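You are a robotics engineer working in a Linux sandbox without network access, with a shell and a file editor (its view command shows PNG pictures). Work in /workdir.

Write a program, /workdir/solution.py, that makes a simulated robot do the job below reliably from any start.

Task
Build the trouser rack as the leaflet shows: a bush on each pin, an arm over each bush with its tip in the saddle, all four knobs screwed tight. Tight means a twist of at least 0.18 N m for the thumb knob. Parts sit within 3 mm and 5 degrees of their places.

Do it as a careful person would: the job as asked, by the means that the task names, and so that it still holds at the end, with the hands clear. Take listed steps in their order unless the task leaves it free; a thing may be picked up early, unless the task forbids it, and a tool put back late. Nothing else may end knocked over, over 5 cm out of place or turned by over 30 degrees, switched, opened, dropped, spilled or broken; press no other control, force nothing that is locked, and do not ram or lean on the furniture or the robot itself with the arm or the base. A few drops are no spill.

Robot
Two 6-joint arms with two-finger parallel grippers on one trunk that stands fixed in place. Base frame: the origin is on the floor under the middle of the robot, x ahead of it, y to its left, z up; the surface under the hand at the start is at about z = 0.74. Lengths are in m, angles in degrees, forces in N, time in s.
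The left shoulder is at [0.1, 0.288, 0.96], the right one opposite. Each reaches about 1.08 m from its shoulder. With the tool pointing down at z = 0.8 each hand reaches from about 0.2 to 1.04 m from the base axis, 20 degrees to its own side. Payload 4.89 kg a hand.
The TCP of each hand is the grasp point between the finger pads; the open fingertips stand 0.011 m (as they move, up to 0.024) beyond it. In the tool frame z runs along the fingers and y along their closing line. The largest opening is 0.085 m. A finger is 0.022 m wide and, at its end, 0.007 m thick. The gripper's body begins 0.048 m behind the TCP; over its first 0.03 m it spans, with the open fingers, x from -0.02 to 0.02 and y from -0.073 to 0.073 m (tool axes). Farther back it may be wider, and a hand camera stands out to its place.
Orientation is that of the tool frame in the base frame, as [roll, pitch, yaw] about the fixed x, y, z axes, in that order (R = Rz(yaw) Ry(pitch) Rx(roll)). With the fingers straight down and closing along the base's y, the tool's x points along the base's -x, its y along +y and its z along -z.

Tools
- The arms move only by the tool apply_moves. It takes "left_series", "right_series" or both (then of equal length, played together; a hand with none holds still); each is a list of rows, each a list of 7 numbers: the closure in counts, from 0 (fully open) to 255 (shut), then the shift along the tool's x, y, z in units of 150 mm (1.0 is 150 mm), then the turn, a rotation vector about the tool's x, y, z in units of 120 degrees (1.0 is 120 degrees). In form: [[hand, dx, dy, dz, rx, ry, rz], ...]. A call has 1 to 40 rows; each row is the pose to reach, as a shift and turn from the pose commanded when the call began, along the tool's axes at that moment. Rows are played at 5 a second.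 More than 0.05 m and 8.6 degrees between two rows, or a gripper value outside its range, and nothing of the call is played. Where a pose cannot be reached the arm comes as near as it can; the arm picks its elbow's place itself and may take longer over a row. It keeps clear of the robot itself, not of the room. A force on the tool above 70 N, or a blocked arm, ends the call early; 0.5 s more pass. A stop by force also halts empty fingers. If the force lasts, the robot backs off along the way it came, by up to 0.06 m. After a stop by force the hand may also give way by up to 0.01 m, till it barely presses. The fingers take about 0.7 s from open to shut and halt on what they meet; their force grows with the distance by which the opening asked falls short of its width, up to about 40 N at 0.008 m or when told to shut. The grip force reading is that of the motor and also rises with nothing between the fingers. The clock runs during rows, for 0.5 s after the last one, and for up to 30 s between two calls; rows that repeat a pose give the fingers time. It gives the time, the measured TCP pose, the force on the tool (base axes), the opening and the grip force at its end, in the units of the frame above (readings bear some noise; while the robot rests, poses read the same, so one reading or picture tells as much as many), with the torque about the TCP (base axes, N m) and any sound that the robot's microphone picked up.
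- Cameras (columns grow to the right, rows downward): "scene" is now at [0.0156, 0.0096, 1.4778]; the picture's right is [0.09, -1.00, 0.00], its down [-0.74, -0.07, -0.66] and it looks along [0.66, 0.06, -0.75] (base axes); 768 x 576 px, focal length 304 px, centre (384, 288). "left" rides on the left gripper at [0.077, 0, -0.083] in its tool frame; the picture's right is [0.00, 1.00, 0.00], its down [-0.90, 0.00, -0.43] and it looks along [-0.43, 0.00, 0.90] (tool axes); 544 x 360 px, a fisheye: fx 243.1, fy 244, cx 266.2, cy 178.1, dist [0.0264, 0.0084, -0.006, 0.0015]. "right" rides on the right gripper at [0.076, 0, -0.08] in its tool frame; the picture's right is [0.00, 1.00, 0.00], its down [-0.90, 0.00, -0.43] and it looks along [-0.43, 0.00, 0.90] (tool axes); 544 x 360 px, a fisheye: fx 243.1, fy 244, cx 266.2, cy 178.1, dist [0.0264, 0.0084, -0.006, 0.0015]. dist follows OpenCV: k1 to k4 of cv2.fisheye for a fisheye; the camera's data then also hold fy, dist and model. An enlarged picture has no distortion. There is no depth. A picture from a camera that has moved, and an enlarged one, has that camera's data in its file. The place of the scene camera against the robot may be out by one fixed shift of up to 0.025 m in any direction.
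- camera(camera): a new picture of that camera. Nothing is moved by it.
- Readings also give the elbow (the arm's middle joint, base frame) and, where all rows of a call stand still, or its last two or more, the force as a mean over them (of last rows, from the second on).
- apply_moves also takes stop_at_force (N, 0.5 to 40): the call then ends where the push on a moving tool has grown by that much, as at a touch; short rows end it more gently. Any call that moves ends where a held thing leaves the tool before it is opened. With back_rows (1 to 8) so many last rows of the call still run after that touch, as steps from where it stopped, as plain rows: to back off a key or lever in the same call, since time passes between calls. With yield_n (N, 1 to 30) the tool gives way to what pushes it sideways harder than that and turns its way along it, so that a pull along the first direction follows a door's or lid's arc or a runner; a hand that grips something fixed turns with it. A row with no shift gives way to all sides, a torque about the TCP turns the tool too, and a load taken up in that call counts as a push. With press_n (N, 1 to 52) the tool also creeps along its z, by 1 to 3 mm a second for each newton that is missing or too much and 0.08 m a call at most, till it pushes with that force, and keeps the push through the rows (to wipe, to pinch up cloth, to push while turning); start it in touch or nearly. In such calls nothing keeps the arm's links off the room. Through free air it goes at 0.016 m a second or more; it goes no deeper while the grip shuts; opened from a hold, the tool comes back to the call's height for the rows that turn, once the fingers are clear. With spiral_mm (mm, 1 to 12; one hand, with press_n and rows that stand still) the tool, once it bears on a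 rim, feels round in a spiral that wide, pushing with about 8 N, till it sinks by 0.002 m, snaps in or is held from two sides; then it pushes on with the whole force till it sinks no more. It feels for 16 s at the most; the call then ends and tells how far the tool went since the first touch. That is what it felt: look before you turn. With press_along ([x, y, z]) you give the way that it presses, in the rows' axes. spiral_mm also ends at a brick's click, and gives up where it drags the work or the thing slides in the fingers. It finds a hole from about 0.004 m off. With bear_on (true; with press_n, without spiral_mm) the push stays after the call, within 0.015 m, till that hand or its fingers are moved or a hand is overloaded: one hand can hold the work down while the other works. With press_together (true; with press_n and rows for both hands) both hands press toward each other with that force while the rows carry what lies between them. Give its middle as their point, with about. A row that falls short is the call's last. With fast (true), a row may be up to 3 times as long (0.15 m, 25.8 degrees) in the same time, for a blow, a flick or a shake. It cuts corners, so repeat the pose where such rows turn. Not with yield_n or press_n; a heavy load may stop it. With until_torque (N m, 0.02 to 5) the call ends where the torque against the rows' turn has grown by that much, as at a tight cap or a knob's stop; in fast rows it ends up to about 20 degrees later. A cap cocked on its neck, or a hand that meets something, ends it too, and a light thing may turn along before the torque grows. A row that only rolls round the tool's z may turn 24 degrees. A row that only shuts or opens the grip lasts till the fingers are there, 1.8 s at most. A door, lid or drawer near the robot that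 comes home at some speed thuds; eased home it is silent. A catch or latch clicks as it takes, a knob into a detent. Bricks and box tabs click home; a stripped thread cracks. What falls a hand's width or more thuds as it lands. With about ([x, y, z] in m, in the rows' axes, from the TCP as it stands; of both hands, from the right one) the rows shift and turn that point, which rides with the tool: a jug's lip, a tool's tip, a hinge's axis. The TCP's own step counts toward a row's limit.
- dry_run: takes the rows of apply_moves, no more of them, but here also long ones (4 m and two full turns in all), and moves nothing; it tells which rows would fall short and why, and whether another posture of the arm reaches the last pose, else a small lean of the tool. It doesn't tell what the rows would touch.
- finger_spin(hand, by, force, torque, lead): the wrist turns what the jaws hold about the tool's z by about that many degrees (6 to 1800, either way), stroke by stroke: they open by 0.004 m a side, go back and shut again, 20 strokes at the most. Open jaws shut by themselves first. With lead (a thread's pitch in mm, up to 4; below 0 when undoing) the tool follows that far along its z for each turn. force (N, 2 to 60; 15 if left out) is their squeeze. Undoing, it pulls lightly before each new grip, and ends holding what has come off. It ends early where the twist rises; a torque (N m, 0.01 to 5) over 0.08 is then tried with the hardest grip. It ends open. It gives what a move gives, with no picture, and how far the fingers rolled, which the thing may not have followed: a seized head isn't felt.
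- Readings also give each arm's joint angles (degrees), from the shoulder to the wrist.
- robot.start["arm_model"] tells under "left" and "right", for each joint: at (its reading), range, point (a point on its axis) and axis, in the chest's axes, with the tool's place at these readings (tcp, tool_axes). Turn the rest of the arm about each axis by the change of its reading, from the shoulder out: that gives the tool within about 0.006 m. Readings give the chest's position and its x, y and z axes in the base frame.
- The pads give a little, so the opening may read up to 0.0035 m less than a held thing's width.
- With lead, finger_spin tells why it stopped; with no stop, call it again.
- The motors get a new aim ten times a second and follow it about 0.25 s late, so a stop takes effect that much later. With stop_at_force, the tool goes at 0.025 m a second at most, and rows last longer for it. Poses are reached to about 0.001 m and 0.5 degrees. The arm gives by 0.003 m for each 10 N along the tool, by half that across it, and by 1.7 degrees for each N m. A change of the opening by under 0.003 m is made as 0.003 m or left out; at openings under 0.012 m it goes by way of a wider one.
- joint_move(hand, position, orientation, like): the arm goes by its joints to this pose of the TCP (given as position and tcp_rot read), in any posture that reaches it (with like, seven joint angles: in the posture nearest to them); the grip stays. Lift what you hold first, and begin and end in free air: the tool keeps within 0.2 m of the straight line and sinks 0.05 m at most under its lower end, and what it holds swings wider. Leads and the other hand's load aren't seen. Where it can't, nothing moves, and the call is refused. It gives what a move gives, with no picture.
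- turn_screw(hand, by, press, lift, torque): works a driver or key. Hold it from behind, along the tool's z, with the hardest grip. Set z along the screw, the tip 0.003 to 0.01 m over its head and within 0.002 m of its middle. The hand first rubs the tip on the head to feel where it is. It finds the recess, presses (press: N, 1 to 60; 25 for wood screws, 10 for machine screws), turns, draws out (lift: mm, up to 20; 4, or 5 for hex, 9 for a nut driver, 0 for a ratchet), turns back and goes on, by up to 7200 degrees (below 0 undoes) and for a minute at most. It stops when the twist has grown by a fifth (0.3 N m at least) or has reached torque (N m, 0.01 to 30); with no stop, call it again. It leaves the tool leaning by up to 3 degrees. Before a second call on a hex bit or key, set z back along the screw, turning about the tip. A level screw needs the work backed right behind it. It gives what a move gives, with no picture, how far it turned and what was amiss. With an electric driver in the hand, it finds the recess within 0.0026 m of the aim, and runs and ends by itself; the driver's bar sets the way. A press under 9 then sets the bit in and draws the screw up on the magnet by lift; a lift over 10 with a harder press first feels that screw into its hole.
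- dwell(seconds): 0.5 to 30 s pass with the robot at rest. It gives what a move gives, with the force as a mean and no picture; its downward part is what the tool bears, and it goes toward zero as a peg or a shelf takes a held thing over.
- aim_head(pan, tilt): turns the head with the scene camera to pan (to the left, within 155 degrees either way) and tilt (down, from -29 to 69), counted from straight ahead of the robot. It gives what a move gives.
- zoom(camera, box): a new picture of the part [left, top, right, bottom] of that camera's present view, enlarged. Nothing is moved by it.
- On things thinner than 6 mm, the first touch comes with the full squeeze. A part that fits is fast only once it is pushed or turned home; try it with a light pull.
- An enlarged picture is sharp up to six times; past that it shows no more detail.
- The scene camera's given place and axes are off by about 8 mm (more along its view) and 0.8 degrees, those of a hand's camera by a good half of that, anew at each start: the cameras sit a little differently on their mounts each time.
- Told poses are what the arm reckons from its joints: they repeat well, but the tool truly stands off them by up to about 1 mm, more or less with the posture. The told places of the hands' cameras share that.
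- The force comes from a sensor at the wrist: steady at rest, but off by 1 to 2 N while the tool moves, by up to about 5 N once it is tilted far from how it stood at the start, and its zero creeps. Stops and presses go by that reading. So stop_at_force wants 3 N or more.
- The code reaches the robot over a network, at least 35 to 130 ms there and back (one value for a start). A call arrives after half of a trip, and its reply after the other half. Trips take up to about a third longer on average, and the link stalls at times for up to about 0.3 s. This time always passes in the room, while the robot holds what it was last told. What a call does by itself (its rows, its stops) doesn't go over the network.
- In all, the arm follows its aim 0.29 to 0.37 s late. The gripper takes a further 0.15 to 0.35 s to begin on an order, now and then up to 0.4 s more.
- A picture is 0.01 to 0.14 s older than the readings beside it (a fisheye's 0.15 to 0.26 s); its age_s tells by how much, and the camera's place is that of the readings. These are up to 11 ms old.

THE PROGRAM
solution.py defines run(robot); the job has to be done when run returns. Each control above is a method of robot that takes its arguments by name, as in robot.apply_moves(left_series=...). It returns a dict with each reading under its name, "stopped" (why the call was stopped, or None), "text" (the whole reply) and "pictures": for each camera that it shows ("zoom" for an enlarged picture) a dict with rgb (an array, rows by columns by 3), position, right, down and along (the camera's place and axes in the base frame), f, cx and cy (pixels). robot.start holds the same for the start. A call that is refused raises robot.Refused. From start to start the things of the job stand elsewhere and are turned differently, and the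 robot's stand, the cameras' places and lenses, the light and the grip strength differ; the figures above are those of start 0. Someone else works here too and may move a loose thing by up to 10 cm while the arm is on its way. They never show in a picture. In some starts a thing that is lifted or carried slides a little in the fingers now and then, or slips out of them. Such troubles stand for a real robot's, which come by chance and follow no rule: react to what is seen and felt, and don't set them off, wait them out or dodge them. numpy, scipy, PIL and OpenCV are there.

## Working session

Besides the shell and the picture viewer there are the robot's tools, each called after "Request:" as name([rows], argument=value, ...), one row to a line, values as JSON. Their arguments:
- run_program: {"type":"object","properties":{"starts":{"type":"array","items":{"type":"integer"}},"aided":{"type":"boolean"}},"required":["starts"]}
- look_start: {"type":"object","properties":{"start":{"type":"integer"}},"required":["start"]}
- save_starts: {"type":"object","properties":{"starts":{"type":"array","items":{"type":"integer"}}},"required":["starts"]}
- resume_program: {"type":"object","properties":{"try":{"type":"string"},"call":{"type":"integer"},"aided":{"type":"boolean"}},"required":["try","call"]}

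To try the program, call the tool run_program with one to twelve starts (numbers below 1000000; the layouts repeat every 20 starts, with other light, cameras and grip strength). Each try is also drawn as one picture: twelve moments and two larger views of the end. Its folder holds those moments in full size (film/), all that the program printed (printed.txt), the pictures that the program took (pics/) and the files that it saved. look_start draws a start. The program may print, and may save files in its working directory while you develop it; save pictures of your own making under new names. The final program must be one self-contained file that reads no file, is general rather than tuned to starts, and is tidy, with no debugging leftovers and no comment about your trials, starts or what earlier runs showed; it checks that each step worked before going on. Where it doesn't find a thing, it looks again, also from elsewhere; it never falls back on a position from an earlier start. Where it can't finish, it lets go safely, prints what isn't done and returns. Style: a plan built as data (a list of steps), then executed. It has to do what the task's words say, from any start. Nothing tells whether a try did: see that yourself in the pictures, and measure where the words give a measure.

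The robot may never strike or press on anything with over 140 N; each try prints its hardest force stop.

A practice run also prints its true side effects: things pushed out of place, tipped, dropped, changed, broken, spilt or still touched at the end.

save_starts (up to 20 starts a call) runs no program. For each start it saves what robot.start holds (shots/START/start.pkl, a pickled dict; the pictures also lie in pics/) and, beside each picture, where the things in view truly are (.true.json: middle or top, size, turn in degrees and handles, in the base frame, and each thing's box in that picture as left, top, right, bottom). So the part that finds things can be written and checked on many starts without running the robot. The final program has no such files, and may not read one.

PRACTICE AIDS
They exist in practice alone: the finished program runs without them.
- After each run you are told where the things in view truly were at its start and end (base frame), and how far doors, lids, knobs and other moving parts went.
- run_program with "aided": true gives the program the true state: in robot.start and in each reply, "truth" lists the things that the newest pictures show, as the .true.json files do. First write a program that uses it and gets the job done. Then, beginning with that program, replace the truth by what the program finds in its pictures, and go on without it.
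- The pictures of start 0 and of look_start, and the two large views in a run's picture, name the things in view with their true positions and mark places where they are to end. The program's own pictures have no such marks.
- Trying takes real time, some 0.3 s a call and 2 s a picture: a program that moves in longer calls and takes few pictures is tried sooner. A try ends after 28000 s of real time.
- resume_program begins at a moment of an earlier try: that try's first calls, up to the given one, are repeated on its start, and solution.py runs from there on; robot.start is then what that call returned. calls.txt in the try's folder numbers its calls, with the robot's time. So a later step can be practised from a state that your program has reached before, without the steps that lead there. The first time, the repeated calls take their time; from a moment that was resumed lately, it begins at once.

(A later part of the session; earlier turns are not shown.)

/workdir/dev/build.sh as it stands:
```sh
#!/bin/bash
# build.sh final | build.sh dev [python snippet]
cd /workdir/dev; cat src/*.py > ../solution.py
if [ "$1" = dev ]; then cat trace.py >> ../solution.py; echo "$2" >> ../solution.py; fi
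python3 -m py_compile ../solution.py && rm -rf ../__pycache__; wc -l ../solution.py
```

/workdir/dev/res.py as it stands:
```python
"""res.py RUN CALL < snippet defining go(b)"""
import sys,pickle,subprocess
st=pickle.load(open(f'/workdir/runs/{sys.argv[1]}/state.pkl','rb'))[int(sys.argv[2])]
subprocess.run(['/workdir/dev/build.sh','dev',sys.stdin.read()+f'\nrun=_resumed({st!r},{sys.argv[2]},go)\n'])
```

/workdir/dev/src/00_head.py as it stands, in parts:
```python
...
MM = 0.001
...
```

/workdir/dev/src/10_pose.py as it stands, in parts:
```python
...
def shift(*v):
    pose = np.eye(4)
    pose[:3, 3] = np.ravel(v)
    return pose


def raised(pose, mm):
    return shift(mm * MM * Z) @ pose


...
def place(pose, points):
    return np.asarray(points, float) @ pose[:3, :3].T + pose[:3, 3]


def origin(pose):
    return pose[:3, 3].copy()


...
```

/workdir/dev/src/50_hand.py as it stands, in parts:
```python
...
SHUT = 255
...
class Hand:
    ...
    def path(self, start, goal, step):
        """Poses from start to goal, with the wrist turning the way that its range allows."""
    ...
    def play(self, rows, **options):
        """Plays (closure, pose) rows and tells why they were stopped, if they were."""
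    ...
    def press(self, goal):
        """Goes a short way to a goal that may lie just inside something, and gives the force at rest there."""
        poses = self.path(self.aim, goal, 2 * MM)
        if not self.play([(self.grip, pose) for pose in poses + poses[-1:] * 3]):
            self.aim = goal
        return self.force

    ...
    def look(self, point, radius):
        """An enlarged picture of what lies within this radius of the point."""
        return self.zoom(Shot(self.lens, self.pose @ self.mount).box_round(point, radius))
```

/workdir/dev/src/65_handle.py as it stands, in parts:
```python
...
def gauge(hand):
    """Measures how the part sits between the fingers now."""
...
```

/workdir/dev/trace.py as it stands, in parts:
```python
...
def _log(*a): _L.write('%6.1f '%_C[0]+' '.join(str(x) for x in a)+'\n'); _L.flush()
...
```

Request:
run_program(starts=[3,7,5], aided=true)

```text
start 3: the program ran to its end; ended at 1618 s after 968 calls; force stops 0; side effects: none; picture: runs/019_start3/film.png
truly, at the start (base frame, m): rack frame middle [0.525, 0.01, 0.775], turned -90.0 degrees; nylon bush middle [0.37, 0.245, 0.756], turned 110.0 degrees; trouser arm middle [0.525, 0.325, 0.762], turned -90.0 degrees; nylon bush middle [0.418, 0.262, 0.756], turned -167.0 degrees; trouser arm middle [0.525, 0.39, 0.762], turned -90.0 degrees; nylon bush middle [0.37, -0.257, 0.756], turned -39.0 degrees; trouser arm middle [0.525, -0.305, 0.762], turned -90.0 degrees; nylon bush middle [0.542, -0.419, 0.756], turned -167.0 degrees; trouser arm middle [0.525, -0.37, 0.762], turned -90.0 degrees; thumb knob middle [0.534, 0.275, 0.756], turned 126.0 degrees; thumb knob middle [0.596, 0.264, 0.756], turned -171.0 degrees; thumb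 knob middle [0.514, -0.234, 0.756], turned -102.0 degrees; thumb knob middle [0.619, -0.414, 0.756], turned -29.0 degrees; cream work board middle [0.525, 0.01, 0.748], turned -90.0 degrees; white lounge t-shirt middle [0.838, -0.083, 0.784], its own corners (two of the hem, then the upper outer ends) [[0.932, -0.075, 0.743], [0.828, -0.101, 0.742], [0.919, 0.046, 0.752], [0.907, -0.142, 0.741]], the middle of its top edge [0.728, -0.051, 0.745], 12% lying open; rack leaflet middle [0.885, -0.424, 0.873], turned -94.0 degrees
truly, at the end (base frame, m): rack frame middle [0.525, 0.01, 0.775], turned -90.0 degrees; nylon bush middle [0.656, 0.144, 0.786], turned 95.0 degrees; trouser arm middle [0.521, 0.144, 0.788], turned -90.0 degrees; nylon bush middle [0.657, 0.054, 0.786], turned 178.0 degrees; trouser arm middle [0.522, 0.054, 0.788], turned -90.0 degrees; nylon bush middle [0.656, -0.126, 0.786], turned -32.0 degrees; trouser arm middle [0.522, -0.035, 0.788], turned -90.0 degrees; nylon bush middle [0.657, -0.035, 0.786], turned -137.0 degrees; trouser arm middle [0.521, -0.125, 0.788], turned -90.0 degrees; thumb knob middle [0.657, 0.054, 0.803], turned -37.0 degrees; thumb knob middle [0.657, 0.144, 0.803], turned 65.0 degrees; thumb knob middle [0.657, -0.036, 0.803], turned -139.0 degrees; thumb knob middle [0.656, -0.126, 0.803], turned -59.0 degrees
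Trying to put the bush on the outer right pin: the bush is no longer where it was seen
Trying to put the arm on the outer right pin: the arm does not go on its pin
The rack is built: four bushes, four arms, four knobs screwed tight.

start 7: the program ran to its end; ended at 691 s after 407 calls; force stops 0; side effects: none; picture: runs/019_start7/film.png
truly, at the start (base frame, m): rack frame middle [0.625, 0.01, 0.775], turned -90.0 degrees; nylon bush middle [0.446, 0.225, 0.752], turned -149.0 degrees; trouser arm middle [0.625, 0.325, 0.762], turned -90.0 degrees; nylon bush middle [0.446, 0.171, 0.752], turned 155.0 degrees; trouser arm middle [0.658, 0.458, 0.753], turned -110.0 degrees; nylon bush middle [0.446, -0.071, 0.752], turned -164.0 degrees; trouser arm middle [0.625, -0.305, 0.762], turned -90.0 degrees; nylon bush middle [0.446, -0.233, 0.753], turned -78.0 degrees; trouser arm middle [0.625, -0.37, 0.762], turned -90.0 degrees; thumb knob middle [0.66, 0.26, 0.756], turned -90.0 degrees; thumb knob middle [0.73, 0.26, 0.756], turned -90.0 degrees; thumb knob middle [0.561, -0.44, 0.753], turned -137.0 degrees; thumb knob middle [0.792, -0.261, 0.756], turned 159.0 degrees; cream work board middle [0.625, 0.01, 0.748], turned -90.0 degrees
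truly, at the end (base frame, m): rack frame middle [0.625, 0.01, 0.775], turned -90.0 degrees; nylon bush middle [0.757, 0.055, 0.786], turned -152.0 degrees; trouser arm middle [0.625, 0.325, 0.762], turned -90.0 degrees; nylon bush middle [0.757, 0.1, 0.786], turned 156.0 degrees; trouser arm middle [0.622, 0.1, 0.791], turned -90.0 degrees; nylon bush middle [0.757, -0.125, 0.786], turned -176.0 degrees; trouser arm middle [0.625, -0.305, 0.762], turned -90.0 degrees; nylon bush middle [0.756, -0.035, 0.786], turned -76.0 degrees; trouser arm middle [0.625, -0.37, 0.762], turned -90.0 degrees; thumb knob middle [0.66, 0.26, 0.756], turned -90.0 degrees; thumb knob middle [0.73, 0.26, 0.756], turned -90.0 degrees; thumb knob middle [0.561, -0.44, 0.753], turned -137.0 degrees; thumb knob middle [0.792, -0.261, 0.756], turned 159.0 degrees
Trying to put the arm on the outer left pin: the arm does not go on its pin
Trying to put the arm on the outer left pin: the pin is not where the frame was last seen
Trying to put the arm on the outer left pin: the pin is not where the frame was last seen
Trying to put the arm on the outer left pin: the pin is not where the frame was last seen
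Trying to put the arm on the outer left pin: the pin is not where the frame was last seen
Trying to put the arm on the outer left pin: the pin is not where the frame was last seen
Not done: put the arm on the outer left pin; put the arm on the inner left pin; put the arm on the outer right pin; put the arm on the inner right pin; put the knob on the outer left pin; screw the outer left knob tight; put the knob on the inner left pin; screw the inner left knob tight; put the knob on the outer right pin; screw the outer right knob tight; put the knob on the inner right pin; screw the inner right knob tight.

start 5: the program ran to its end; ended at 1037 s after 751 calls; force stops 0; side effects: none; picture: runs/019_start5/film.png
truly, at the start (base frame, m): rack frame middle [0.525, -0.04, 0.775], turned -90.0 degrees; nylon bush middle [0.437, 0.379, 0.756], turned -103.0 degrees; trouser arm middle [0.525, 0.275, 0.762], turned -90.0 degrees; nylon bush middle [0.438, 0.323, 0.756], turned 124.0 degrees; trouser arm middle [0.615, 0.387, 0.755], turned 80.0 degrees; nylon bush middle [0.452, -0.464, 0.756], turned -69.0 degrees; trouser arm middle [0.525, -0.355, 0.762], turned -90.0 degrees; nylon bush middle [0.547, -0.309, 0.756], turned -136.0 degrees; trouser arm middle [0.525, -0.42, 0.762], turned -90.0 degrees; thumb knob middle [0.532, 0.229, 0.756], turned -50.0 degrees; thumb knob middle [0.63, 0.21, 0.756], turned -90.0 degrees; thumb knob middle [0.565, -0.464, 0.756], turned 109.0 degrees; thumb knob middle [0.622, -0.307, 0.756], turned 27.0 degrees; rack leaflet middle [0.853, -0.451, 0.873], turned -90.0 degrees; cream work board middle [0.525, -0.04, 0.748], turned -90.0 degrees; white lounge t-shirt middle [0.838, -0.132, 0.784],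 its own corners (two of the hem, then the upper outer ends) [[0.932, -0.124, 0.743], [0.828, -0.15, 0.742], [0.919, -0.003, 0.752], [0.907, -0.192, 0.741]], the middle of its top edge [0.728, -0.1, 0.745], 12% lying open
truly, at the end (base frame, m): rack frame middle [0.526, -0.039, 0.775], turned -90.0 degrees; nylon bush middle [0.657, 0.096, 0.786], turned -133.0 degrees; trouser arm middle [0.522, 0.095, 0.788], turned -90.0 degrees; nylon bush middle [0.657, 0.006, 0.786], turned 106.0 degrees; trouser arm middle [0.522, 0.006, 0.788], turned -90.0 degrees; nylon bush middle [0.658, -0.174, 0.786], turned -31.0 degrees; trouser arm middle [0.524, -0.174, 0.788], turned -90.0 degrees; nylon bush middle [0.658, -0.084, 0.786], turned -121.0 degrees; trouser arm middle [0.523, -0.129, 0.784], turned -90.0 degrees; thumb knob middle [0.532, 0.229, 0.756], turned -50.0 degrees; thumb knob middle [0.63, 0.211, 0.756], turned -90.0 degrees; thumb knob middle [0.566, -0.464, 0.756], turned 109.0 degrees; thumb knob middle [0.623, -0.306, 0.756], turned 27.0 degrees
Trying to put the arm on the outer right pin: the right hand did not get to its place (stopped in row 4 (right hand): the held thing left the tool; the commanded pose is now the measured one)
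Trying to put the arm on the outer right pin: the arm does not go on its pin
Trying to put the arm on the outer right pin: the arm does not go on its pin
Trying to put the arm on the outer right pin: the arm does not go on its pin
Trying to put the arm on the outer right pin: the arm does not go on its pin
Trying to put the arm on the outer right pin: the arm does not go on its pin
Not done: put the arm on the outer right pin; put the arm on the inner right pin; put the knob on the outer left pin; screw the outer left knob tight; put the knob on the inner left pin; screw the inner left knob tight; put the knob on the outer right pin; screw the outer right knob tight; put the knob on the inner right pin; screw the inner right knob tight.
```

```bash
cd /workdir; awk '$1>255 && $1<470' runs/019_start7/log.txt | cut -c1-150 | head -80
```

```text
 275.6 carry_out ===== true up the right camera True [ 2.98  3.25 -4.96  0.33 -0.6  -0.06] real 301 call 148
 304.0 carry_out ===== true up the left camera True [-3.14  1.   -2.4   0.08 -0.21  0.1 ] real 326 call 159
 310.4 survey s62 a[  9 454]1.00 a[ 19 316]0.99 k[ 98 251]1.00 k[ 26 251]0.89
 318.5 examine #20 arm [162.9 404.7  13.3] tilt 23.5 hd -18.4 m 0.71 | truth d[ 0.3 -0.4  1.8] t24
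 318.5 choose [110.1 422.4  24.8] yaw -18 lean [-1. -3.] room 5.1 floor 1.3
 324.7 feel False F [-0.1  1.  -0.9] err [-0.2  0.4  0.1]
 328.0 gauge #21 [-55.16   0.15  14.28] axis [ 0.6 23.6  0.1] gap 13.3 m 0.68 | truth d[ 0.7 -0.5  0.2] t24
 328.0 choose [ 77.  129.   53.6] yaw 0 lean [24.  1.] room 26.0 floor 24.5
 335.4 sight #22 bush [132.28  45.21  30.  ] m 0.68 frame [625.49   9.99 749.3    0.16]
 341.3 sight #23 bush [132.1  134.94  30.  ] m 0.75 frame [624.88   9.3  749.42   0.16]
 343.7 gauge #24 [-54.95   0.24  14.16] axis [ 0.3 23.6  0.1] gap 13.3 m 0.71 | truth d[ 0.2 -0.8  1.8] t1
 347.7 press F [-0.5 -0.2  3.5] err [0.32 0.02 1.58]
 349.2 press F [-0.4 -0.3  3.4] err [0.38 0.02 1.48]
 349.2 slide_on False free [-0.8 -0.2 -0.1]
 351.9 gauge #25 [-54.9    0.26  14.06] axis [ 0.4 23.5  0.1] gap 13.3 m 0.73 | truth d[ 0.5 -0.6  1.4] t1
 355.8 press F [-1.4  1.1  3.1] err [-0.15  0.01  1.78]
 357.3 press F [-1.4  1.   3.2] err [-0.02 -0.26  1.68]
 357.3 slide_on False free [-0.5  0.  -0.3]
 360.0 gauge #26 [-54.91   0.28  13.98] axis [ 0.5 23.3  0.2] gap 13.3 m 0.71 | truth d[ 0.2 -0.5  0.9] t1
 363.9 press F [-0.9  0.8  3.1] err [ 0.14 -0.05  1.06]
 365.4 press F [-0.4  0.8  2.8] err [ 0.32 -0.14  0.96]
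 365.4 slide_on False free [ 0.3  0.2 -0.7]
 368.1 gauge #27 [-54.92   0.3   13.52] axis [ 0.9 22.6  0.2] gap 13.3 m 0.73 | truth d[ 0.7 -0.4  0.8] t1
 372.0 press F [2.3 1.4 1.3] err [0.26 0.38 0.98]
 373.6 press F [0.2 2.9 3.4] err [ 0.09 -0.18  0.78]
 373.6 slide_on False free [ 0.5  1.  -0.3]
 376.2 gauge #28 [-54.83   0.31  12.96] axis [ 1.3 21.9  0.2] gap 13.3 m 0.73 | truth d[ 0.2 -0.4  1.4] t2
 380.2 press F [-0.5 -0.2  3.1] err [ 0.37 -0.33  1.5 ]
 381.7 press F [-0.4 -0.1  3.3] err [ 0.43 -0.36  1.5 ]
 381.7 slide_on False free [-0.1 -0.4 -0.8]
 384.3 gauge #29 [-55.     0.3   13.09] axis [ 1.3 21.7  0.2] gap 13.3 m 0.73 | truth d[ 0.4 -0.6  1.1] t2
 388.3 press F [-0.2  1.5  3.3] err [0.23 0.37 1.17]
 389.8 press F [-0.1  1.4  3.4] err [0.14 0.13 1.17]
 389.8 slide_on False free [-0.1 -0.1 -0.6]
 392.5 gauge #30 [-54.99   0.31  13.01] axis [ 1.4 21.6  0.2] gap 13.3 m 0.74 | truth d[ 0.4 -0.8  1.6] t2
 396.4 press F [-1.7  0.7  2.7] err [-0.09  0.11  1.27]
 397.9 press F [-1.5  0.7  3.4] err [ 0.01 -0.02  1.17]
 397.9 slide_on False free [-1.  -0.2  0.3]
 400.6 gauge #31 [-54.96   0.29  12.74] axis [ 1.6 21.3  0.2] gap 13.3 m 0.74 | truth d[ 0.3 -0.2  1.1] t3
 404.6 press F [2.2 0.1 3.1] err [0.63 0.06 1.2 ]
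 406.1 press F [1.9 0.2 3. ] err [0.81 0.04 1.1 ]
 406.1 slide_on False free [ 3.4 -0.7  1. ]
 408.7 gauge #32 [-55.     0.29  12.55] axis [ 1.8 20.7  0.2] gap 13.3 m 0.73 | truth d[-0.  -0.7  1.7] t3
 412.6 press F [-0.5 -0.1  2.7] err [-0.25 -0.12  1.06]
 414.2 press F [-0.4 -0.3  2.2] err [-0.28 -0.24  0.96]
 414.2 slide_on False free [ 0.  -0.9  0.1]
 416.8 gauge #33 [-54.92   0.27  11.71] axis [ 2.5 19.6  0.2] gap 13.3 m 0.72 | truth d[ 0.3 -0.8  0.9] t4
 420.8 press F [-1.3  3.2  3.3] err [0.17 0.11 0.93]
 422.3 press F [-1.3  3.2  3.3] err [0.32 0.03 0.83]
 422.3 slide_on False free [-0.3  2.7  0.8]
 423.6 PRINT Trying to put the arm on the outer left pin: the arm does not go on its pin
 423.6 choose [77.7 85.1 49.4] yaw 1 lean [20.  3.] room 26.2 floor 20.7
 427.9 STOP call 254 stopped in row 7 (left hand): the force on the tool changed by as much as was asked; the commanded pose now lies on the row's lin
 427.9 feel True F [-0.7  0.4 -0.2] err [ 0.1 -0.4 15. ]
 430.7 put_down arm [132.1  89.7  50.7] tilt 0.0 hd 0.7 m 0.72 | truth d[  1.1 -47.2 -15.8] t4
 435.1 examine #34 arm [133.1  91.7  50.5] tilt 2.9 hd 0.8 m 0.59 | truth d[0.2 0.6 1.3] t3
 435.1 choose [77.5 91.5 61.4] yaw 1 lean [ 0. -3.] room 27.4 floor 37.9
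 441.2 feel False F [ 0.1  0.4 -0.5] err [-0.6 -0.  -0.1]
 444.7 gauge #35 [-55.24   0.33  12.62] axis [ 0.7 -0.8  0.2] gap 13.3 m 0.69 | truth d[ 0.  -0.1  1.6] t3
 444.7 choose [ 76.9 135.   53.3] yaw 0 lean [-1.  1.] room 20.8 floor 29.9
 449.3 sight #36 bush [132.18  45.06  30.  ] m 0.75 frame [625.69   9.14 749.18   0.56]
 455.4 PRINT Trying to put the arm on the outer left pin: the pin is not where the frame was last seen
 455.4 choose [76.9 90.  49.3] yaw 0 lean [-1.  1.] room 26.3 floor 25.9
 459.4 STOP call 277 stopped in row 7 (left hand): the force on the tool changed by as much as was asked; the commanded pose now lies on the row's lin
 459.4 feel True F [-0.3  0.2 -1.5] err [ 0.6  0.4 14.9]
 462.1 put_down arm [132.6  90.3  50.6] tilt 0.0 hd 0.5 m 0.69 | truth d[  0.4  15.5 -44.2] t0
```

```bash
cd /workdir; grep -n "=====" runs/019_start3/log.txt | cut -c1-130; sed -n '/arm on the inner right pin True/,/outer left knob tight/p' runs/019_start3/log.txt | cut -c1-150
```

```text
1:   7.8 carry_out ===== spot the frame True [451.5   1.4 748.   -0.   -0.   -1.4] 0.33 real 10 call 4
2:  16.1 carry_out ===== see the right hand's fingers True [-2.44 -4.5  -1.79 -0.    0.   -0.  ] real 16 call 6
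3:  25.9 carry_out ===== see the left hand's fingers True [ 3.48  0.21 -1.88 -0.    0.    0.  ] real 23 call 9
4:  31.9 carry_out ===== find the frame True [526.8   9.2 748.   -0.   -0.    0.4] 0.57 real 30 call 13
17:  84.9 carry_out ===== put the bush on the outer left pin True  real 95 call 44
30: 137.1 carry_out ===== put the bush on the inner left pin True  real 151 call 75
47: 213.9 carry_out ===== put the bush on the outer right pin True  real 234 call 119
60: 266.8 carry_out ===== put the bush on the inner right pin True  real 294 call 150
61: 287.8 carry_out ===== true up the right camera True [-1.99 -4.81 -2.22 -0.43 -0.32 -0.25] real 312 call 160
62: 316.1 carry_out ===== true up the left camera True [ 3.34  0.31 -1.65 -0.12 -0.11  0.05] real 334 call 171
83: 384.2 carry_out ===== put the arm on the outer left pin True  real 431 call 215
97: 433.8 carry_out ===== put the arm on the inner left pin True  real 492 call 250
181: 644.2 carry_out ===== put the arm on the outer right pin True  real 927 call 409
202: 712.2 carry_out ===== put the arm on the inner right pin True  real 1029 call 453
221: 795.6 carry_out ===== put the knob on the outer left pin True  real 1185 call 495
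243: 938.5 carry_out ===== screw the outer left knob tight True  real 1656 call 578
257: 999.0 carry_out ===== put the knob on the inner left pin True  real 1762 call 611
283:1162.1 carry_out ===== screw the inner left knob tight True  real 2274 call 710
297:1229.7 carry_out ===== put the knob on the outer right pin True  real 2378 call 744
323:1395.8 carry_out ===== screw the outer right knob tight True  real 2894 call 843
337:1457.1 carry_out ===== put the knob on the inner right pin True  real 2984 call 876
361:1610.2 carry_out ===== screw the inner right knob tight True  real 3456 call 967
362:1618.0 carry_out ===== take the hands clear True  real 3460 call 968
 712.2 carry_out ===== put the arm on the inner right pin True  real 1029 call 453
 720.9 survey s168 k[ 61 256]1.18 k[  0 267]1.09
 730.0 examine #65 knob [ 71.8 255.7  -0.6] tilt 0.8 hd -5.4 m 0.44 | truth d[0.5 0.5 0.7] t0
 730.0 choose [ 71.5 255.7  25.6] yaw 10 lean [-0. -1.] room 15.4 floor 4.3
 737.3 feel False F [0.2 0.7 0.4] err [-0.1  0.4  0.1]
 740.7 gauge #66 [-0.44  0.22 26.89] axis [ -3.5  -1.  -15. ] gap 28.0 m 0.43 | truth d[ 1.2  0.9 -0.8] t0
 740.7 choose [130.1 135.8  73.4] yaw -15 lean [-2. -3.] room 9.3 floor 50.8
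 746.0 sight #67 pin [132.05 134.35   0.  ] m 0.45 frame [525.07  10.56 749.01   0.02]
 748.4 gauge #68 [-0.88  0.17 27.59] axis [ -3.5  -1.7 -14.9] gap 28.0 m 0.39 | truth d[ 1.4 -0.4 -1.1] t3
 752.0 press F [ 0.3  0.6 -0.8] err [ 0.16  0.56 -0.19]
 758.0 press F [ 0.1  0.8 -0.5] err [ 0.08  0.01 -0.13]
 759.5 press F [ 0.2  0.9 -0.6] err [-0.02  0.01  0.07]
 759.5 start_thread False free [ 0.2  0.7 -0.1]
 768.6 gauge #69 [-2.21  0.21 27.16] axis [-3.1 -1.5 -7.8] gap 27.7 m 0.37 | truth d[ 1.1 -0.1 -1.3] t4
 772.2 press F [ 0.7  1.2 -0.4] err [0.15 0.03 0.09]
 778.3 press F [ 0.4  0.6 -9.4] err [-0.08  0.15 -3.26]
 779.8 press F [ 0.1  1.  -6.3] err [ 0.02  0.15 -1.86]
 779.8 start_thread True free [ 0.5  0.9 -0.1]
 795.6 examine #70 knob [132.5 134.7  52.1] tilt 1.3 hd -137.0 m 0.45 | truth d[0.3 0.2 0.6] t0
 795.6 carry_out ===== put the knob on the outer left pin True  real 1185 call 495
 805.2 examine #71 knob [132.5 134.8  51.8] tilt 1.3 hd -136.9 m 0.44 | truth d[0.3 0.4 0.2] t0
 811.1 feel False F [0.1 0.9 0.1] err [ 0.6 -0.2  0.6]
 819.9 roll [132.3 134.9  76.3] q6 -169 F [ 0.5  0.9 -0.2] T 0.03 gap 28.0
 829.9 roll [132.1 134.6  76.6] q6 -169 F [0.7 0.7 0.3] T 0.03 gap 28.0
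 841.2 roll [132.2 134.7  75.4] q6 -169 F [-2.4  1.1  0.6] T 0.01 gap 28.0
 852.4 roll [132.6 135.1  74.4] q6 -169 F [ 0.4  0.1 -0.2] T 0.03 gap 28.0
 863.0 roll [132.4 135.   73.2] q6 -169 F [0.4 0.6 0.5] T 0.04 gap 28.0
 873.5 roll [132.3 134.9  72.6] q6 -169 F [ 0.6  0.8 -0.1] T 0.03 gap 28.0
 882.6 STOP call 531 stopped in row 9 (left hand): the torque grew by the amount asked; the commanded pose is now the measured one
 882.6 roll [132.  134.9  72.3] q6 5 F [0.2 1.2 0.3] T -0.05 gap 27.2
 890.9 steady_torque 0.062 gap 27.2
 895.2 steady_torque -0.005 gap 27.2
 899.5 steady_torque 0.025 gap 26.9
 903.8 steady_torque 0.060 gap 26.9
 909.1 steady_torque 0.110 gap 27.2
 913.4 steady_torque 0.122 gap 27.2
 917.9 steady_torque 0.220 gap 27.2
 922.2 steady_torque 0.217 gap 27.2
 926.5 steady_torque 0.282 gap 27.2
 926.5 pull_tight 0.2825
 938.5 examine #72 knob [132.4 134.6  46.3] tilt 1.0 hd -10.1 m 0.46 | truth d[0.3 0.2 0.7] t0
 938.5 carry_out ===== screw the outer left knob tight True  real 1656 call 578
```

```bash
cd /workdir; sed -n '63,125p;165,202p' runs/019_start3/log.txt | grep -v "survey\|choose\|STOP" | cut -c1-125
```

```text
 330.7 examine #21 arm [136.6 316.5  16. ] tilt 0.2 hd 0.3 m 0.58 | truth d[-0.2 -0.4  1.3] t0
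 336.9 feel False F [0.  0.4 0.2] err [ 0.1  0.3 -0.3]
 340.2 gauge #22 [-55.1   -0.11  13.24] axis [ 0.6  0.1 -0.2] gap 13.7 m 0.67 | truth d[0.1 0.3 0.5] t0
 346.6 sight #23 bush [131.92  44.88  30.  ] m 0.72 frame [525.21   9.75 748.71   0.35]
 352.8 sight #24 bush [132.11 134.55  30.  ] m 0.72 frame [525.97   9.62 748.9    0.35]
 355.3 gauge #25 [-55.06   0.1   13.52] axis [ 0.3  0.  -0. ] gap 13.2 m 0.69 | truth d[0.8 0.2 0.8] t1
 359.2 press F [-0.2  0.7 -0.6] err [-0.06 -0.66 -0.13]
 361.0 feel True F [0.  0.6 0.2] err [ 0.5 -0.3  6.9]
 361.0 slide_on True free [-0.2  0.7 -0.6]
 367.9 examine #26 arm [132.  134.1  48.8] tilt 2.0 hd -0.1 m 0.66 | truth d[ 0.2 -0.1  1.1] t2
 373.5 feel True F [0.  0.3 1.4] err [ 0.4 -0.1  6.2]
 376.0 press F [-1.4  1.5 17.1] err [ 0.7  -0.46  7.93]
 378.1 press F [-1.6  2.3 20.5] err [ 1.   -0.36 10.13]
 380.1 press_home None
 384.2 examine #27 arm [132.1 134.3  40.3] tilt 0.3 hd -0.2 m 0.66 | truth d[0.3 0.2 0.6] t0
 384.2 carry_out ===== put the arm on the outer left pin True  real 431 call 215
 397.6 examine #28 arm [134.8 380.   13.4] tilt 0.2 hd 0.3 m 0.53 | truth d[ 0.4 -0.3 -0.1] t0
 403.9 feel False F [0.2 0.3 0.1] err [-0.5  0.  -0.1]
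 407.3 gauge #29 [-54.84   0.02  11.77] axis [ 0.7  0.  -0.1] gap 13.2 m 0.62 | truth d[-0.3  0.1  0.4] t0
 413.6 sight #30 pin [132.07 134.36   0.  ] m 0.47 frame [524.67  10.54 748.97  -0.12]
 418.4 sight #31 bush [131.9   44.87  30.  ] m 0.73 frame [524.99  10.72 748.83  -0.12]
 420.9 gauge #32 [-54.7    0.11  11.65] axis [ 0.8  0.1 -0. ] gap 13.2 m 0.65 | truth d[0.2 0.1 0.4] t1
 424.8 press F [-0.1  0.5 -1. ] err [0.05 0.01 0.11]
 427.0 feel False F [0.3 0.6 0.7] err [-0.1 -0.3  0.7]
 427.0 slide_on True free [ 0.3  0.1 -0.6]
 433.8 examine #33 arm [132.4  44.2  40. ] tilt 0.4 hd -0.0 m 0.59 | truth d[0.5 0.7 0.2] t0
 433.8 carry_out ===== put the arm on the inner left pin True  real 492 call 250
 450.8 examine #34 arm [ 133.9 -381.2   13.9] tilt 0.3 hd 0.2 m 0.73 | truth d[-0.5 -1.3  1.2] t0
 457.2 feel False F [ 0.4 -0.3  0.7] err [ 0.  -0.2 -0.3]
 460.6 gauge #35 [-69.75  -0.38  13.23] axis [ 0.   0.5 -0.1] gap 13.7 m 0.78 | truth d[-0.7 -0.5  0.7] t1
 468.5 sight #36 bush [132. -45.  30.] m 0.80 frame [525.36   8.25 748.62   0.08]
 473.2 sight #37 bush [ 132. -135.   30.] m 0.81 frame [524.75   8.68 748.33   0.08]
 475.7 gauge #38 [-69.66  -0.25  12.94] axis [0.3 0.6 0. ] gap 13.2 m 0.76 | truth d[ 0.2 -0.8  0.6] t0
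 479.6 press F [-0.2 -0.4  2.9] err [0.86 0.3  0.96]
 481.1 press F [-0.4 -0.4  2.8] err [0.97 0.27 0.86]
 481.1 slide_on False free [ 0.5 -0.6  0.1]
 483.8 gauge #39 [-69.48  -0.24  12.3 ] axis [0.7 0.6 0. ] gap 13.2 m 0.74 | truth d[-0.  -1.7  1.1] t0
 487.8 press F [-0.4 -0.1  3.2] err [0.39 0.1  1.09]
 489.3 press F [ 0.  -0.2  2.9] err [0.48 0.06 0.99]
 489.3 slide_on False free [ 0.2 -0.4  0.1]
 492.0 gauge #40 [-69.23  -0.25  11.59] axis [1.2 0.8 0. ] gap 13.2 m 0.70 | truth d[-0.2 -1.   0.3] t1
 495.9 press F [-1.9 -0.8  2.8] err [-0.17  0.24  1.1 ]
 497.5 press F [-1.5 -0.5  3. ] err [0.04 0.38 1.  ]
 497.5 slide_on False free [-0.5  0.1 -0.4]
 500.1 gauge #41 [-69.39  -0.25  11.2 ] axis [1.5 0.8 0. ] gap 13.2 m 0.73 | truth d[ 0.  -0.9  0.9] t1
 504.1 press F [ 1.2 -0.4  2.3] err [-0.07  0.54  0.8 ]
 505.6 press F [ 0.9 -0.3  2.6] err [-0.3   0.54  0.7 ]
 505.6 slide_on False free [ 0.3 -0.4 -0.2]
 508.3 gauge #42 [-69.33  -0.24  10.25] axis [2.2 0.9 0. ] gap 13.2 m 0.73 | truth d[-0.3 -1.1  0.2] t2
 512.2 press F [-0.9 -1.   3.3] err [0.24 0.17 1.32]
 513.8 press F [-0.1 -0.8  3.5] err [0.36 0.27 1.12]
 513.8 slide_on False free [-0.1 -0.3  0. ]
 604.0 slide_on False free [ 0.6 -0.3 -0.2]
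 606.7 gauge #54 [-53.84  -0.32  13.19] axis [0.1 0.3 0.1] gap 13.2 m 0.75 | truth d[-1.5 -1.7  1.9] t0
 610.7 press F [-1.1 -0.8  3.8] err [0.54 0.43 1.82]
 612.2 press F [-0.1  0.4  3.6] err [0.57 0.04 1.62]
 612.2 slide_on False free [ 0.4 -0.1 -0.3]
 614.9 gauge #55 [-54.59  -0.27  12.16] axis [1.3 0.1 0. ] gap 13.2 m 0.77 | truth d[-1.5 -0.8  1.6] t1
 618.9 press F [-0.1 -0.4 -0.3] err [ 0.13 -0.17  0.2 ]
 621.0 feel True F [0.6 0.  0.7] err [ 0.5 -0.3  3.6]
 621.0 slide_on True free [ 0.7 -0.1 -0.7]
 628.0 examine #56 arm [ 132.9 -135.1   43.6] tilt 0.7 hd -0.1 m 0.75 | truth d[ 0.3 -1.2  0.9] t1
 633.6 feel False F [-1.  -0.4  6.6] err [ 0.5 -0.2  3.1]
 636.0 press F [-2.3 -1.9 21.5] err [1.33 0.24 7.34]
 638.1 press F [-1.4 -0.8 27.9] err [1.23 0.44 9.94]
 640.0 press_home None
 644.2 examine #57 arm [ 132.5 -134.3   39.8] tilt 0.1 hd 0.1 m 0.68 | truth d[-0.1 -0.8  0.3] t0
 644.2 carry_out ===== put the arm on the outer right pin True  real 927 call 409
 657.7 examine #58 arm [ 136.8 -314.5   14.2] tilt 0.3 hd 0.2 m 0.72 | truth d[-0.5 -1.3  1.4] t0
 664.1 feel False F [ 0.4 -0.3  0.5] err [-0.4  0.3 -0. ]
 667.4 gauge #59 [-55.15  -0.42  13.63] axis [ 0.   0.1 -0.1] gap 13.7 m 0.81 | truth d[-0.6 -1.4  1.3] t0
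 674.0 sight #60 pin [ 132.02 -134.81    0.  ] m 0.64 frame [526.24  10.33 748.39  -0.54]
 680.2 sight #61 bush [132.47 -45.35  30.  ] m 0.75 frame [525.36  10.05 748.87  -0.54]
 682.7 gauge #62 [-54.9   -0.28  13.33] axis [0.2 0.1 0. ] gap 13.2 m 0.77 | truth d[-0.5 -1.8  1.3] t0
 686.7 press F [ 0.7 -0.2 -0.3] err [ 0.05 -0.32  0.03]
 688.5 feel True F [-0.1 -0.4  0.8] err [0.2 0.4 6.4]
 688.5 slide_on True free [ 0.6 -0.4 -0.7]
 695.5 examine #63 arm [133.5 -45.   47.6] tilt 1.8 hd -0.0 m 0.75 | truth d[ 0.5 -1.2  0.4] t2
 701.5 feel True F [ 0.5 -0.3 -0.2] err [0.1 0.1 5.6]
 704.0 press F [-1.9 -0.7  8.7] err [0.56 0.26 4.26]
 706.1 press F [-2.8 -2.5 20.9] err [ 0.46  0.46 10.06]
 708.0 press_home None
 712.2 examine #64 arm [133.1 -44.9  40.1] tilt 0.2 hd 0.0 m 0.67 | truth d[ 0.  -1.1  0.5] t0
 712.2 carry_out ===== put the arm on the inner right pin True  real 1029 call 453
```

```bash
cd /workdir; sed -n '/true up the left/,$p' runs/019_start5/log.txt | grep -v "choose" | cut -c1-125 | head -90
```

```text
 282.6 carry_out ===== true up the left camera True [-0.31  6.02 -4.18 -0.05 -0.16 -0.21] real 299 call 159
 288.8 survey s62 a[-19 313]0.98 a[114 421]0.97 k[ 95 251]1.10 k[  0 271]0.88
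 296.0 examine #20 arm [-133.   325.     2.1] tilt 69.2 hd 177.3 m 0.20 | truth d[ -2.    2.8 -34.6] t0
 301.6 examine #21 arm [136.3 314.4  14.8] tilt 0.9 hd 0.1 m 0.50 | truth d[-0.6 -0.6 -1.3] t0
 307.5 feel False F [0.2 0.  0.2] err [ 0.4  0.  -0.1]
 310.8 gauge #22 [-53.96   0.37  13.25] axis [-1.   0.   0.1] gap 13.2 m 0.78 | truth d[-1.  -0.4  1.1] t0
 317.0 sight #23 bush [132.11  45.05  30.  ] m 0.78 frame [524.17 -40.59 748.69   0.22]
 322.9 sight #24 bush [131.97 135.11  30.  ] m 0.77 frame [524.36 -40.7  748.82   0.22]
 325.2 gauge #25 [-54.52   0.4   13.52] axis [-1.  -0.1  0.2] gap 13.2 m 0.80 | truth d[-0.3 -0.4  0.6] t0
 329.0 press F [ 0.1  0.5 -0.5] err [ 0.06 -0.33  0.14]
 331.0 feel False F [ 0.1  0.4 -0.7] err [ 0.1 -0.1  0.6]
 331.0 slide_on True free [ 0.1  0.1 -0.8]
 337.8 examine #26 arm [132.  134.7  40.2] tilt 0.4 hd 0.1 m 0.62 | truth d[-0.2 -0.8  0.4] t0
 337.8 carry_out ===== put the arm on the outer left pin True  real 360 call 198
 342.6 survey s79 a[114 421]0.97 k[ 95 251]1.10 k[ -1 270]0.92
 351.0 examine #27 arm [-41.4 449.5   6.2] tilt 15.3 hd 169.9 m 0.77 | truth d[-0.3 -1.7 -0.8] t15
 373.4 feel False F [0.2 0.3 0. ] err [-0.2 -0.1  0.2]
 376.6 gauge #28 [-54.47   0.67  16.67] axis [ -0.2 -14.7   0.4] gap 13.2 m 0.65 | truth d[ 0.  -0.6  0.4] t15
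 398.2 sight #29 pin [131.71 134.76  -0.  ] m 0.57 frame [524.54 -40.04 748.43   0.1 ]
 402.6 sight #30 bush [131.96  44.95  30.  ] m 0.81 frame [524.26 -39.99 748.64   0.1 ]
 404.6 gauge #31 [-54.88   0.38  16.95] axis [ -0.3 -14.9   0.2] gap 12.9 m 0.81 | truth d[-0.1  0.1  1.2] t0
 408.4 press F [ 0.6 -0.1 -1.1] err [-0.2   0.1   0.52]
 410.4 feel False F [-0.7 -0.4 -0.5] err [ 0.1 -0.1  0.4]
 410.4 slide_on True free [-0.1  0.  -0.7]
 417.0 examine #32 arm [132.2  44.8  40. ] tilt 0.2 hd 0.1 m 0.64 | truth d[-0.6 -0.2  0.2] t0
 417.0 carry_out ===== put the arm on the inner left pin True  real 440 call 237
 425.8 survey s94 a[ -19 -313]0.99 a[ -19 -381]0.99 k[  88 -271]1.05 k[  31 -422]0.92
 433.3 examine #33 arm [ 135.7 -314.9   13.8] tilt 0.5 hd -0.1 m 0.71 | truth d[-0.6  0.6 -0.7] t0
 439.4 feel False F [ 0.3  0.4 -0.2] err [ 0.2 -0.4 -0. ]
 442.5 gauge #34 [-69.98   0.21  13.87] axis [-0.7 -0.2  0.1] gap 13.2 m 0.66 | truth d[-0.4  0.5  0.6] t0
 449.7 sight #35 bush [132. -45.  30.] m 0.84 frame [524.51 -40.08 748.38  -0.07]
 454.2 sight #36 bush [ 132. -135.   30.] m 0.84 frame [525.2  -40.26 748.03  -0.07]
 456.6 gauge #37 [-69.79   0.03  13.64] axis [-0.7 -0.2 -0. ] gap 13.2 m 0.81 | truth d[0.1 0.2 1. ] t0
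 460.3 press F [ 0.1  0.6 -0.8] err [-0.27  0.32 -0.19]
 461.9 STOP call 267 stopped in row 5 (right hand): the force on the tool changed by as much as was asked; the commanded pose
 461.9 feel True F [-0.2  0.5  0.7] err [-0.2  0.6  7.3]
 461.9 slide_on True free [ 0.   0.  -0.8]
 468.4 examine #38 arm [ 131.4 -134.2   47.8] tilt 1.3 hd 0.1 m 0.70 | truth d[-0.5  0.1  0.9] t1
 473.9 STOP call 275 stopped in row 8 (right hand): the force on the tool changed by as much as was asked; the commanded pose
 473.9 feel True F [-0.3  0.7  1.3] err [ 0.2 -0.2  7.3]
 476.6 press F [-4.  -0.9 26. ] err [ 0.46  0.24 11.6 ]
 478.6 press F [-4.5  0.1 28.9] err [ 1.06  0.24 13.3 ]
 481.2 press F [-5.3 -2.5 37.3] err [ 1.46  0.04 15.7 ]
 482.3 STOP call 279 stopped in row 4 (right hand): the held thing left the tool; the commanded pose is now the measured one
 482.3 PRINT Trying to put the arm on the outer right pin: the right hand did not get to its place (stopped in row 4 (right h
 488.4 survey s109 a[ -22 -379]0.99 a[  -7 -109]0.97 k[  85 -269]1.09 k[  29 -421]0.92
 496.0 examine #39 arm [ 133.1 -379.2   14.3] tilt 0.1 hd 0.1 m 0.73 | truth d[-0.3  0.2  0.4] t0
 502.2 feel False F [0.  0.6 0. ] err [-0.1  0.3 -0.1]
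 505.5 gauge #40 [-54.92   0.09  13.46] axis [-0.3 -0.2  0. ] gap 13.2 m 0.68 | truth d[-0.3  0.6  1.3] t0
 513.1 sight #41 bush [132.25 -45.03  30.  ] m 0.78 frame [524.07 -40.72 748.24   0.36]
 517.6 sight #42 bush [ 132.05 -135.01   30.  ] m 0.26 frame [523.38 -40.64 748.32   0.36]
 520.0 gauge #43 [-54.91   0.03  13.28] axis [-0.2 -0.2 -0.1] gap 13.2 m 0.78 | truth d[-0.6  0.   1. ] t1
 523.7 press F [-1.1 -1.7  6.4] err [0.66 0.07 3.58]
 525.2 press F [ 0.2 -0.3  7. ] err [0.57 0.19 3.58]
 525.2 slide_on False free [-0.4  0.4 -1. ]
 527.6 gauge #44 [-54.91   0.03  13.37] axis [-0.3 -0.2 -0. ] gap 13.2 m 0.75 | truth d[0.3 0.2 0.5] t0
 531.4 press F [-0.5 -0.6  5.8] err [ 0.59 -0.13  3.79]
 532.8 press F [ 0.1 -0.6  7.6] err [ 0.57 -0.15  3.79]
 532.8 slide_on False free [ 0.  -0.1 -0.9]
 535.3 gauge #45 [-54.84   0.03  13.37] axis [-0.4 -0.2 -0.1] gap 13.2 m 0.75 | truth d[-0.9 -0.7  0.9] t0
 539.0 press F [-1.6 -0.8  7.6] err [ 0.24 -0.23  3.65]
 540.4 press F [-1.6 -1.2  7.4] err [ 0.66 -0.16  3.55]
 540.4 slide_on False free [-0.1  0.3 -0.9]
 542.9 gauge #46 [-54.9    0.03  13.5 ] axis [-0.5 -0.2 -0. ] gap 13.2 m 0.74 | truth d[-0.1 -0.1  1.2] t0
 546.6 press F [ 0.  -0.4  5.1] err [ 0.13 -0.43  3.36]
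 548.0 press F [ 0.5 -0.4  5.2] err [ 0.21 -0.32  3.36]
 548.0 slide_on False free [-0.1  0.3 -0.7]
 550.5 gauge #47 [-54.85   0.03  13.49] axis [-0.5 -0.2 -0. ] gap 13.2 m 0.74 | truth d[0.2 0.1 0.7] t0
 554.2 press F [-1.9 -1.5 10.1] err [ 0.37 -0.23  3.57]
 555.7 press F [ 0.7 -1.2  9.1] err [ 0.59 -0.06  3.57]
 555.7 slide_on False free [ 0.2  0.3 -0.7]
 558.1 gauge #48 [-54.88   0.02  13.63] axis [-0.7 -0.2 -0.1] gap 13.2 m 0.73 | truth d[-0.5 -0.2  0.7] t0
 561.9 press F [-1.1 -0.1  7.1] err [-0.06 -0.03  3.38]
 563.3 press F [-1.2 -0.1  6.8] err [0.24 0.03 3.38]
 563.3 slide_on False free [ 0.2  0.3 -0.9]
 565.8 gauge #49 [-54.67   0.07  13.13] axis [-0.9 -0.2 -0.1] gap 13.2 m 0.70 | truth d[-0.8 -0.1  2.2] t1
 569.5 press F [-1.5 -0.6  9.2] err [ 0.29 -0.56  4.04]
 570.9 press F [-1.2 -0.4  9. ] err [ 0.53 -0.44  4.04]
 570.9 slide_on False free [ 0.1  0.2 -0.9]
 573.4 gauge #50 [-54.82   0.03  13.77] axis [-1.  -0.2 -0.1] gap 13.2 m 0.72 | truth d[-0.2  0.1  1. ] t1
 577.1 press F [-1.5 -0.8  9.1] err [0.37 0.39 3.78]
 578.5 press F [-1.8 -1.1 10.4] err [0.69 0.41 3.68]
 578.5 slide_on False free [ 0.   0.  -0.7]
 581.0 gauge #51 [-54.96   0.02  13.96] axis [-1.1 -0.1 -0.1] gap 13.2 m 0.77 | truth d[-0.2 -0.3  1.2] t0
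 584.7 press F [-0.4  0.6  5.5] err [-0.18  0.17  3.45]
 586.1 press F [-0.1  0.5  7.5] err [0.15 0.3  3.35]
 586.1 slide_on False free [-0.2  0.1 -0.7]
 588.6 gauge #52 [-54.94  -0.    14.13] axis [-1.2 -0.1 -0.1] gap 13.2 m 0.71 | truth d[-0.6 -0.6  1.1] t1
 592.3 press F [-1.1 -0.1  6.9] err [-0.37  0.46  3.46]
 593.8 press F [-1.8 -0.7  8.4] err [-0.12  0.65  3.46]
```

```bash
cd /workdir
awk '$2>473 && $2<482' runs/019_start3/calls.txt; cd dev; python3 res.py 019_start3 275 <<'E'
def go(b):
    h=b.hands['right']; top=raised(h.aim,-2.5)
    f0=h.press(raised(top,2))
    def p(x,y,d):
        g=shift(x*MM,y*MM,-d*MM)@top; h.play([(SHUT,q) for q in h.path(h.aim,g,2*MM)+[g]*3]); h.aim=g
        f=h.force-f0; _log((x,y,d),np.array2string((h.pose-top)[:3,3]*1000,precision=2),f,h.reply['right_ft_torque']); return f
    for x,y in ((0,0),(-1,0),(-2,0),(-1,-1),(-1,1),(1,0),(0,-1),(0,1),(0,-2),(0,2)):
        h.play([(SHUT,shift(x*MM,y*MM,1*MM)@top)]*2); h.aim=shift(x*MM,y*MM,1*MM)@top
        for d in (0,1,2,3,4,5,6,7,8):
            f=p(x,y,d)
            if f[2]>1.0: break
        h.look(place(h.pose,origin(h.held.pose)),.02)
        h.play([(SHUT,shift(x*MM,y*MM,1*MM)@top)]*2); h.aim=shift(x*MM,y*MM,1*MM)@top
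    gauge(h)
E
```

```text
273 473.2 s apply_moves
274 473.2 s zoom
275 475.7 s apply_moves
276 475.7 s zoom
277 475.8 s zoom
278 477.7 s apply_moves
279 479.6 s apply_moves
280 481.1 s apply_moves
1451 ../solution.py
```

```bash
cd /workdir/dev; sed -n '/^def go(b)/,/^    gauge(h)/p' ../solution.py > /tmp/go.py; python3 res.py 019_start3 278 < /tmp/go.py
```

```text
1451 ../solution.py
```

Request:
resume_program(try="019_start3", call=278, aided=true)

```text
start 3: the program ran to its end; ended at 547 s after 64 calls; force stops 0; side effects: tr arm3 is still touched; picture: runs/020_start3/film.png
truly, at the start (base frame, m): rack frame middle [0.525, 0.01, 0.775], turned -90.0 degrees; nylon bush middle [0.37, 0.245, 0.756], turned 110.0 degrees; trouser arm middle [0.525, 0.325, 0.762], turned -90.0 degrees; nylon bush middle [0.418, 0.262, 0.756], turned -167.0 degrees; trouser arm middle [0.525, 0.39, 0.762], turned -90.0 degrees; nylon bush middle [0.37, -0.257, 0.756], turned -39.0 degrees; trouser arm middle [0.525, -0.305, 0.762], turned -90.0 degrees; nylon bush middle [0.542, -0.419, 0.756], turned -167.0 degrees; trouser arm middle [0.525, -0.37, 0.762], turned -90.0 degrees; thumb knob middle [0.534, 0.275, 0.756], turned 126.0 degrees; thumb knob middle [0.596, 0.264, 0.756], turned -171.0 degrees; thumb knob middle [0.514, -0.234, 0.756], turned -102.0 degrees; thumb knob middle [0.619, -0.414, 0.756], turned -29.0 degrees; cream work board middle [0.525, 0.01, 0.748], turned -90.0 degrees; white lounge t-shirt middle [0.838, -0.083, 0.784], its own corners (two of the hem, then the upper outer ends) [[0.932, -0.075, 0.743], [0.828, -0.101, 0.742], [0.919, 0.046, 0.752], [0.907, -0.142, 0.741]], the middle of its top edge [0.728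, -0.051, 0.745], 12% lying open; rack leaflet middle [0.885, -0.424, 0.873], turned -94.0 degrees
truly, at the end (base frame, m): rack frame middle [0.525, 0.01, 0.775], turned -90.0 degrees; nylon bush middle [0.657, 0.145, 0.786], turned 95.0 degrees; trouser arm middle [0.522, 0.145, 0.788], turned -90.0 degrees; nylon bush middle [0.657, 0.055, 0.786], turned 178.0 degrees; trouser arm middle [0.522, 0.055, 0.788], turned -90.0 degrees; nylon bush middle [0.657, -0.124, 0.786], turned -30.0 degrees; trouser arm middle [0.525, -0.305, 0.762], turned -90.0 degrees; nylon bush middle [0.657, -0.035, 0.786], turned -137.0 degrees; trouser arm middle [0.522, -0.121, 0.801], turned -91.0 degrees; thumb knob middle [0.534, 0.275, 0.756], turned 126.0 degrees; thumb knob middle [0.596, 0.264, 0.756], turned -171.0 degrees; thumb knob middle [0.514, -0.234, 0.756], turned -102.0 degrees; thumb knob middle [0.619, -0.414, 0.756], turned -29.0 degrees; cream work board middle [0.525, 0.01, 0.748], turned -90.0 degrees; white lounge t-shirt middle [0.838, -0.083, 0.784], its own corners (two of the hem, then the upper outer ends) [[0.932, -0.075, 0.743], [0.828, -0.101, 0.742], [0.919, 0.046, 0.752], [0.907, -0.142, 0.741]], the middle of its top edge [0.728, -0.051, 0.745], 12% lying open; rack leaflet middle [0.885, -0.424, 0.873], turned -94.0 degrees
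```

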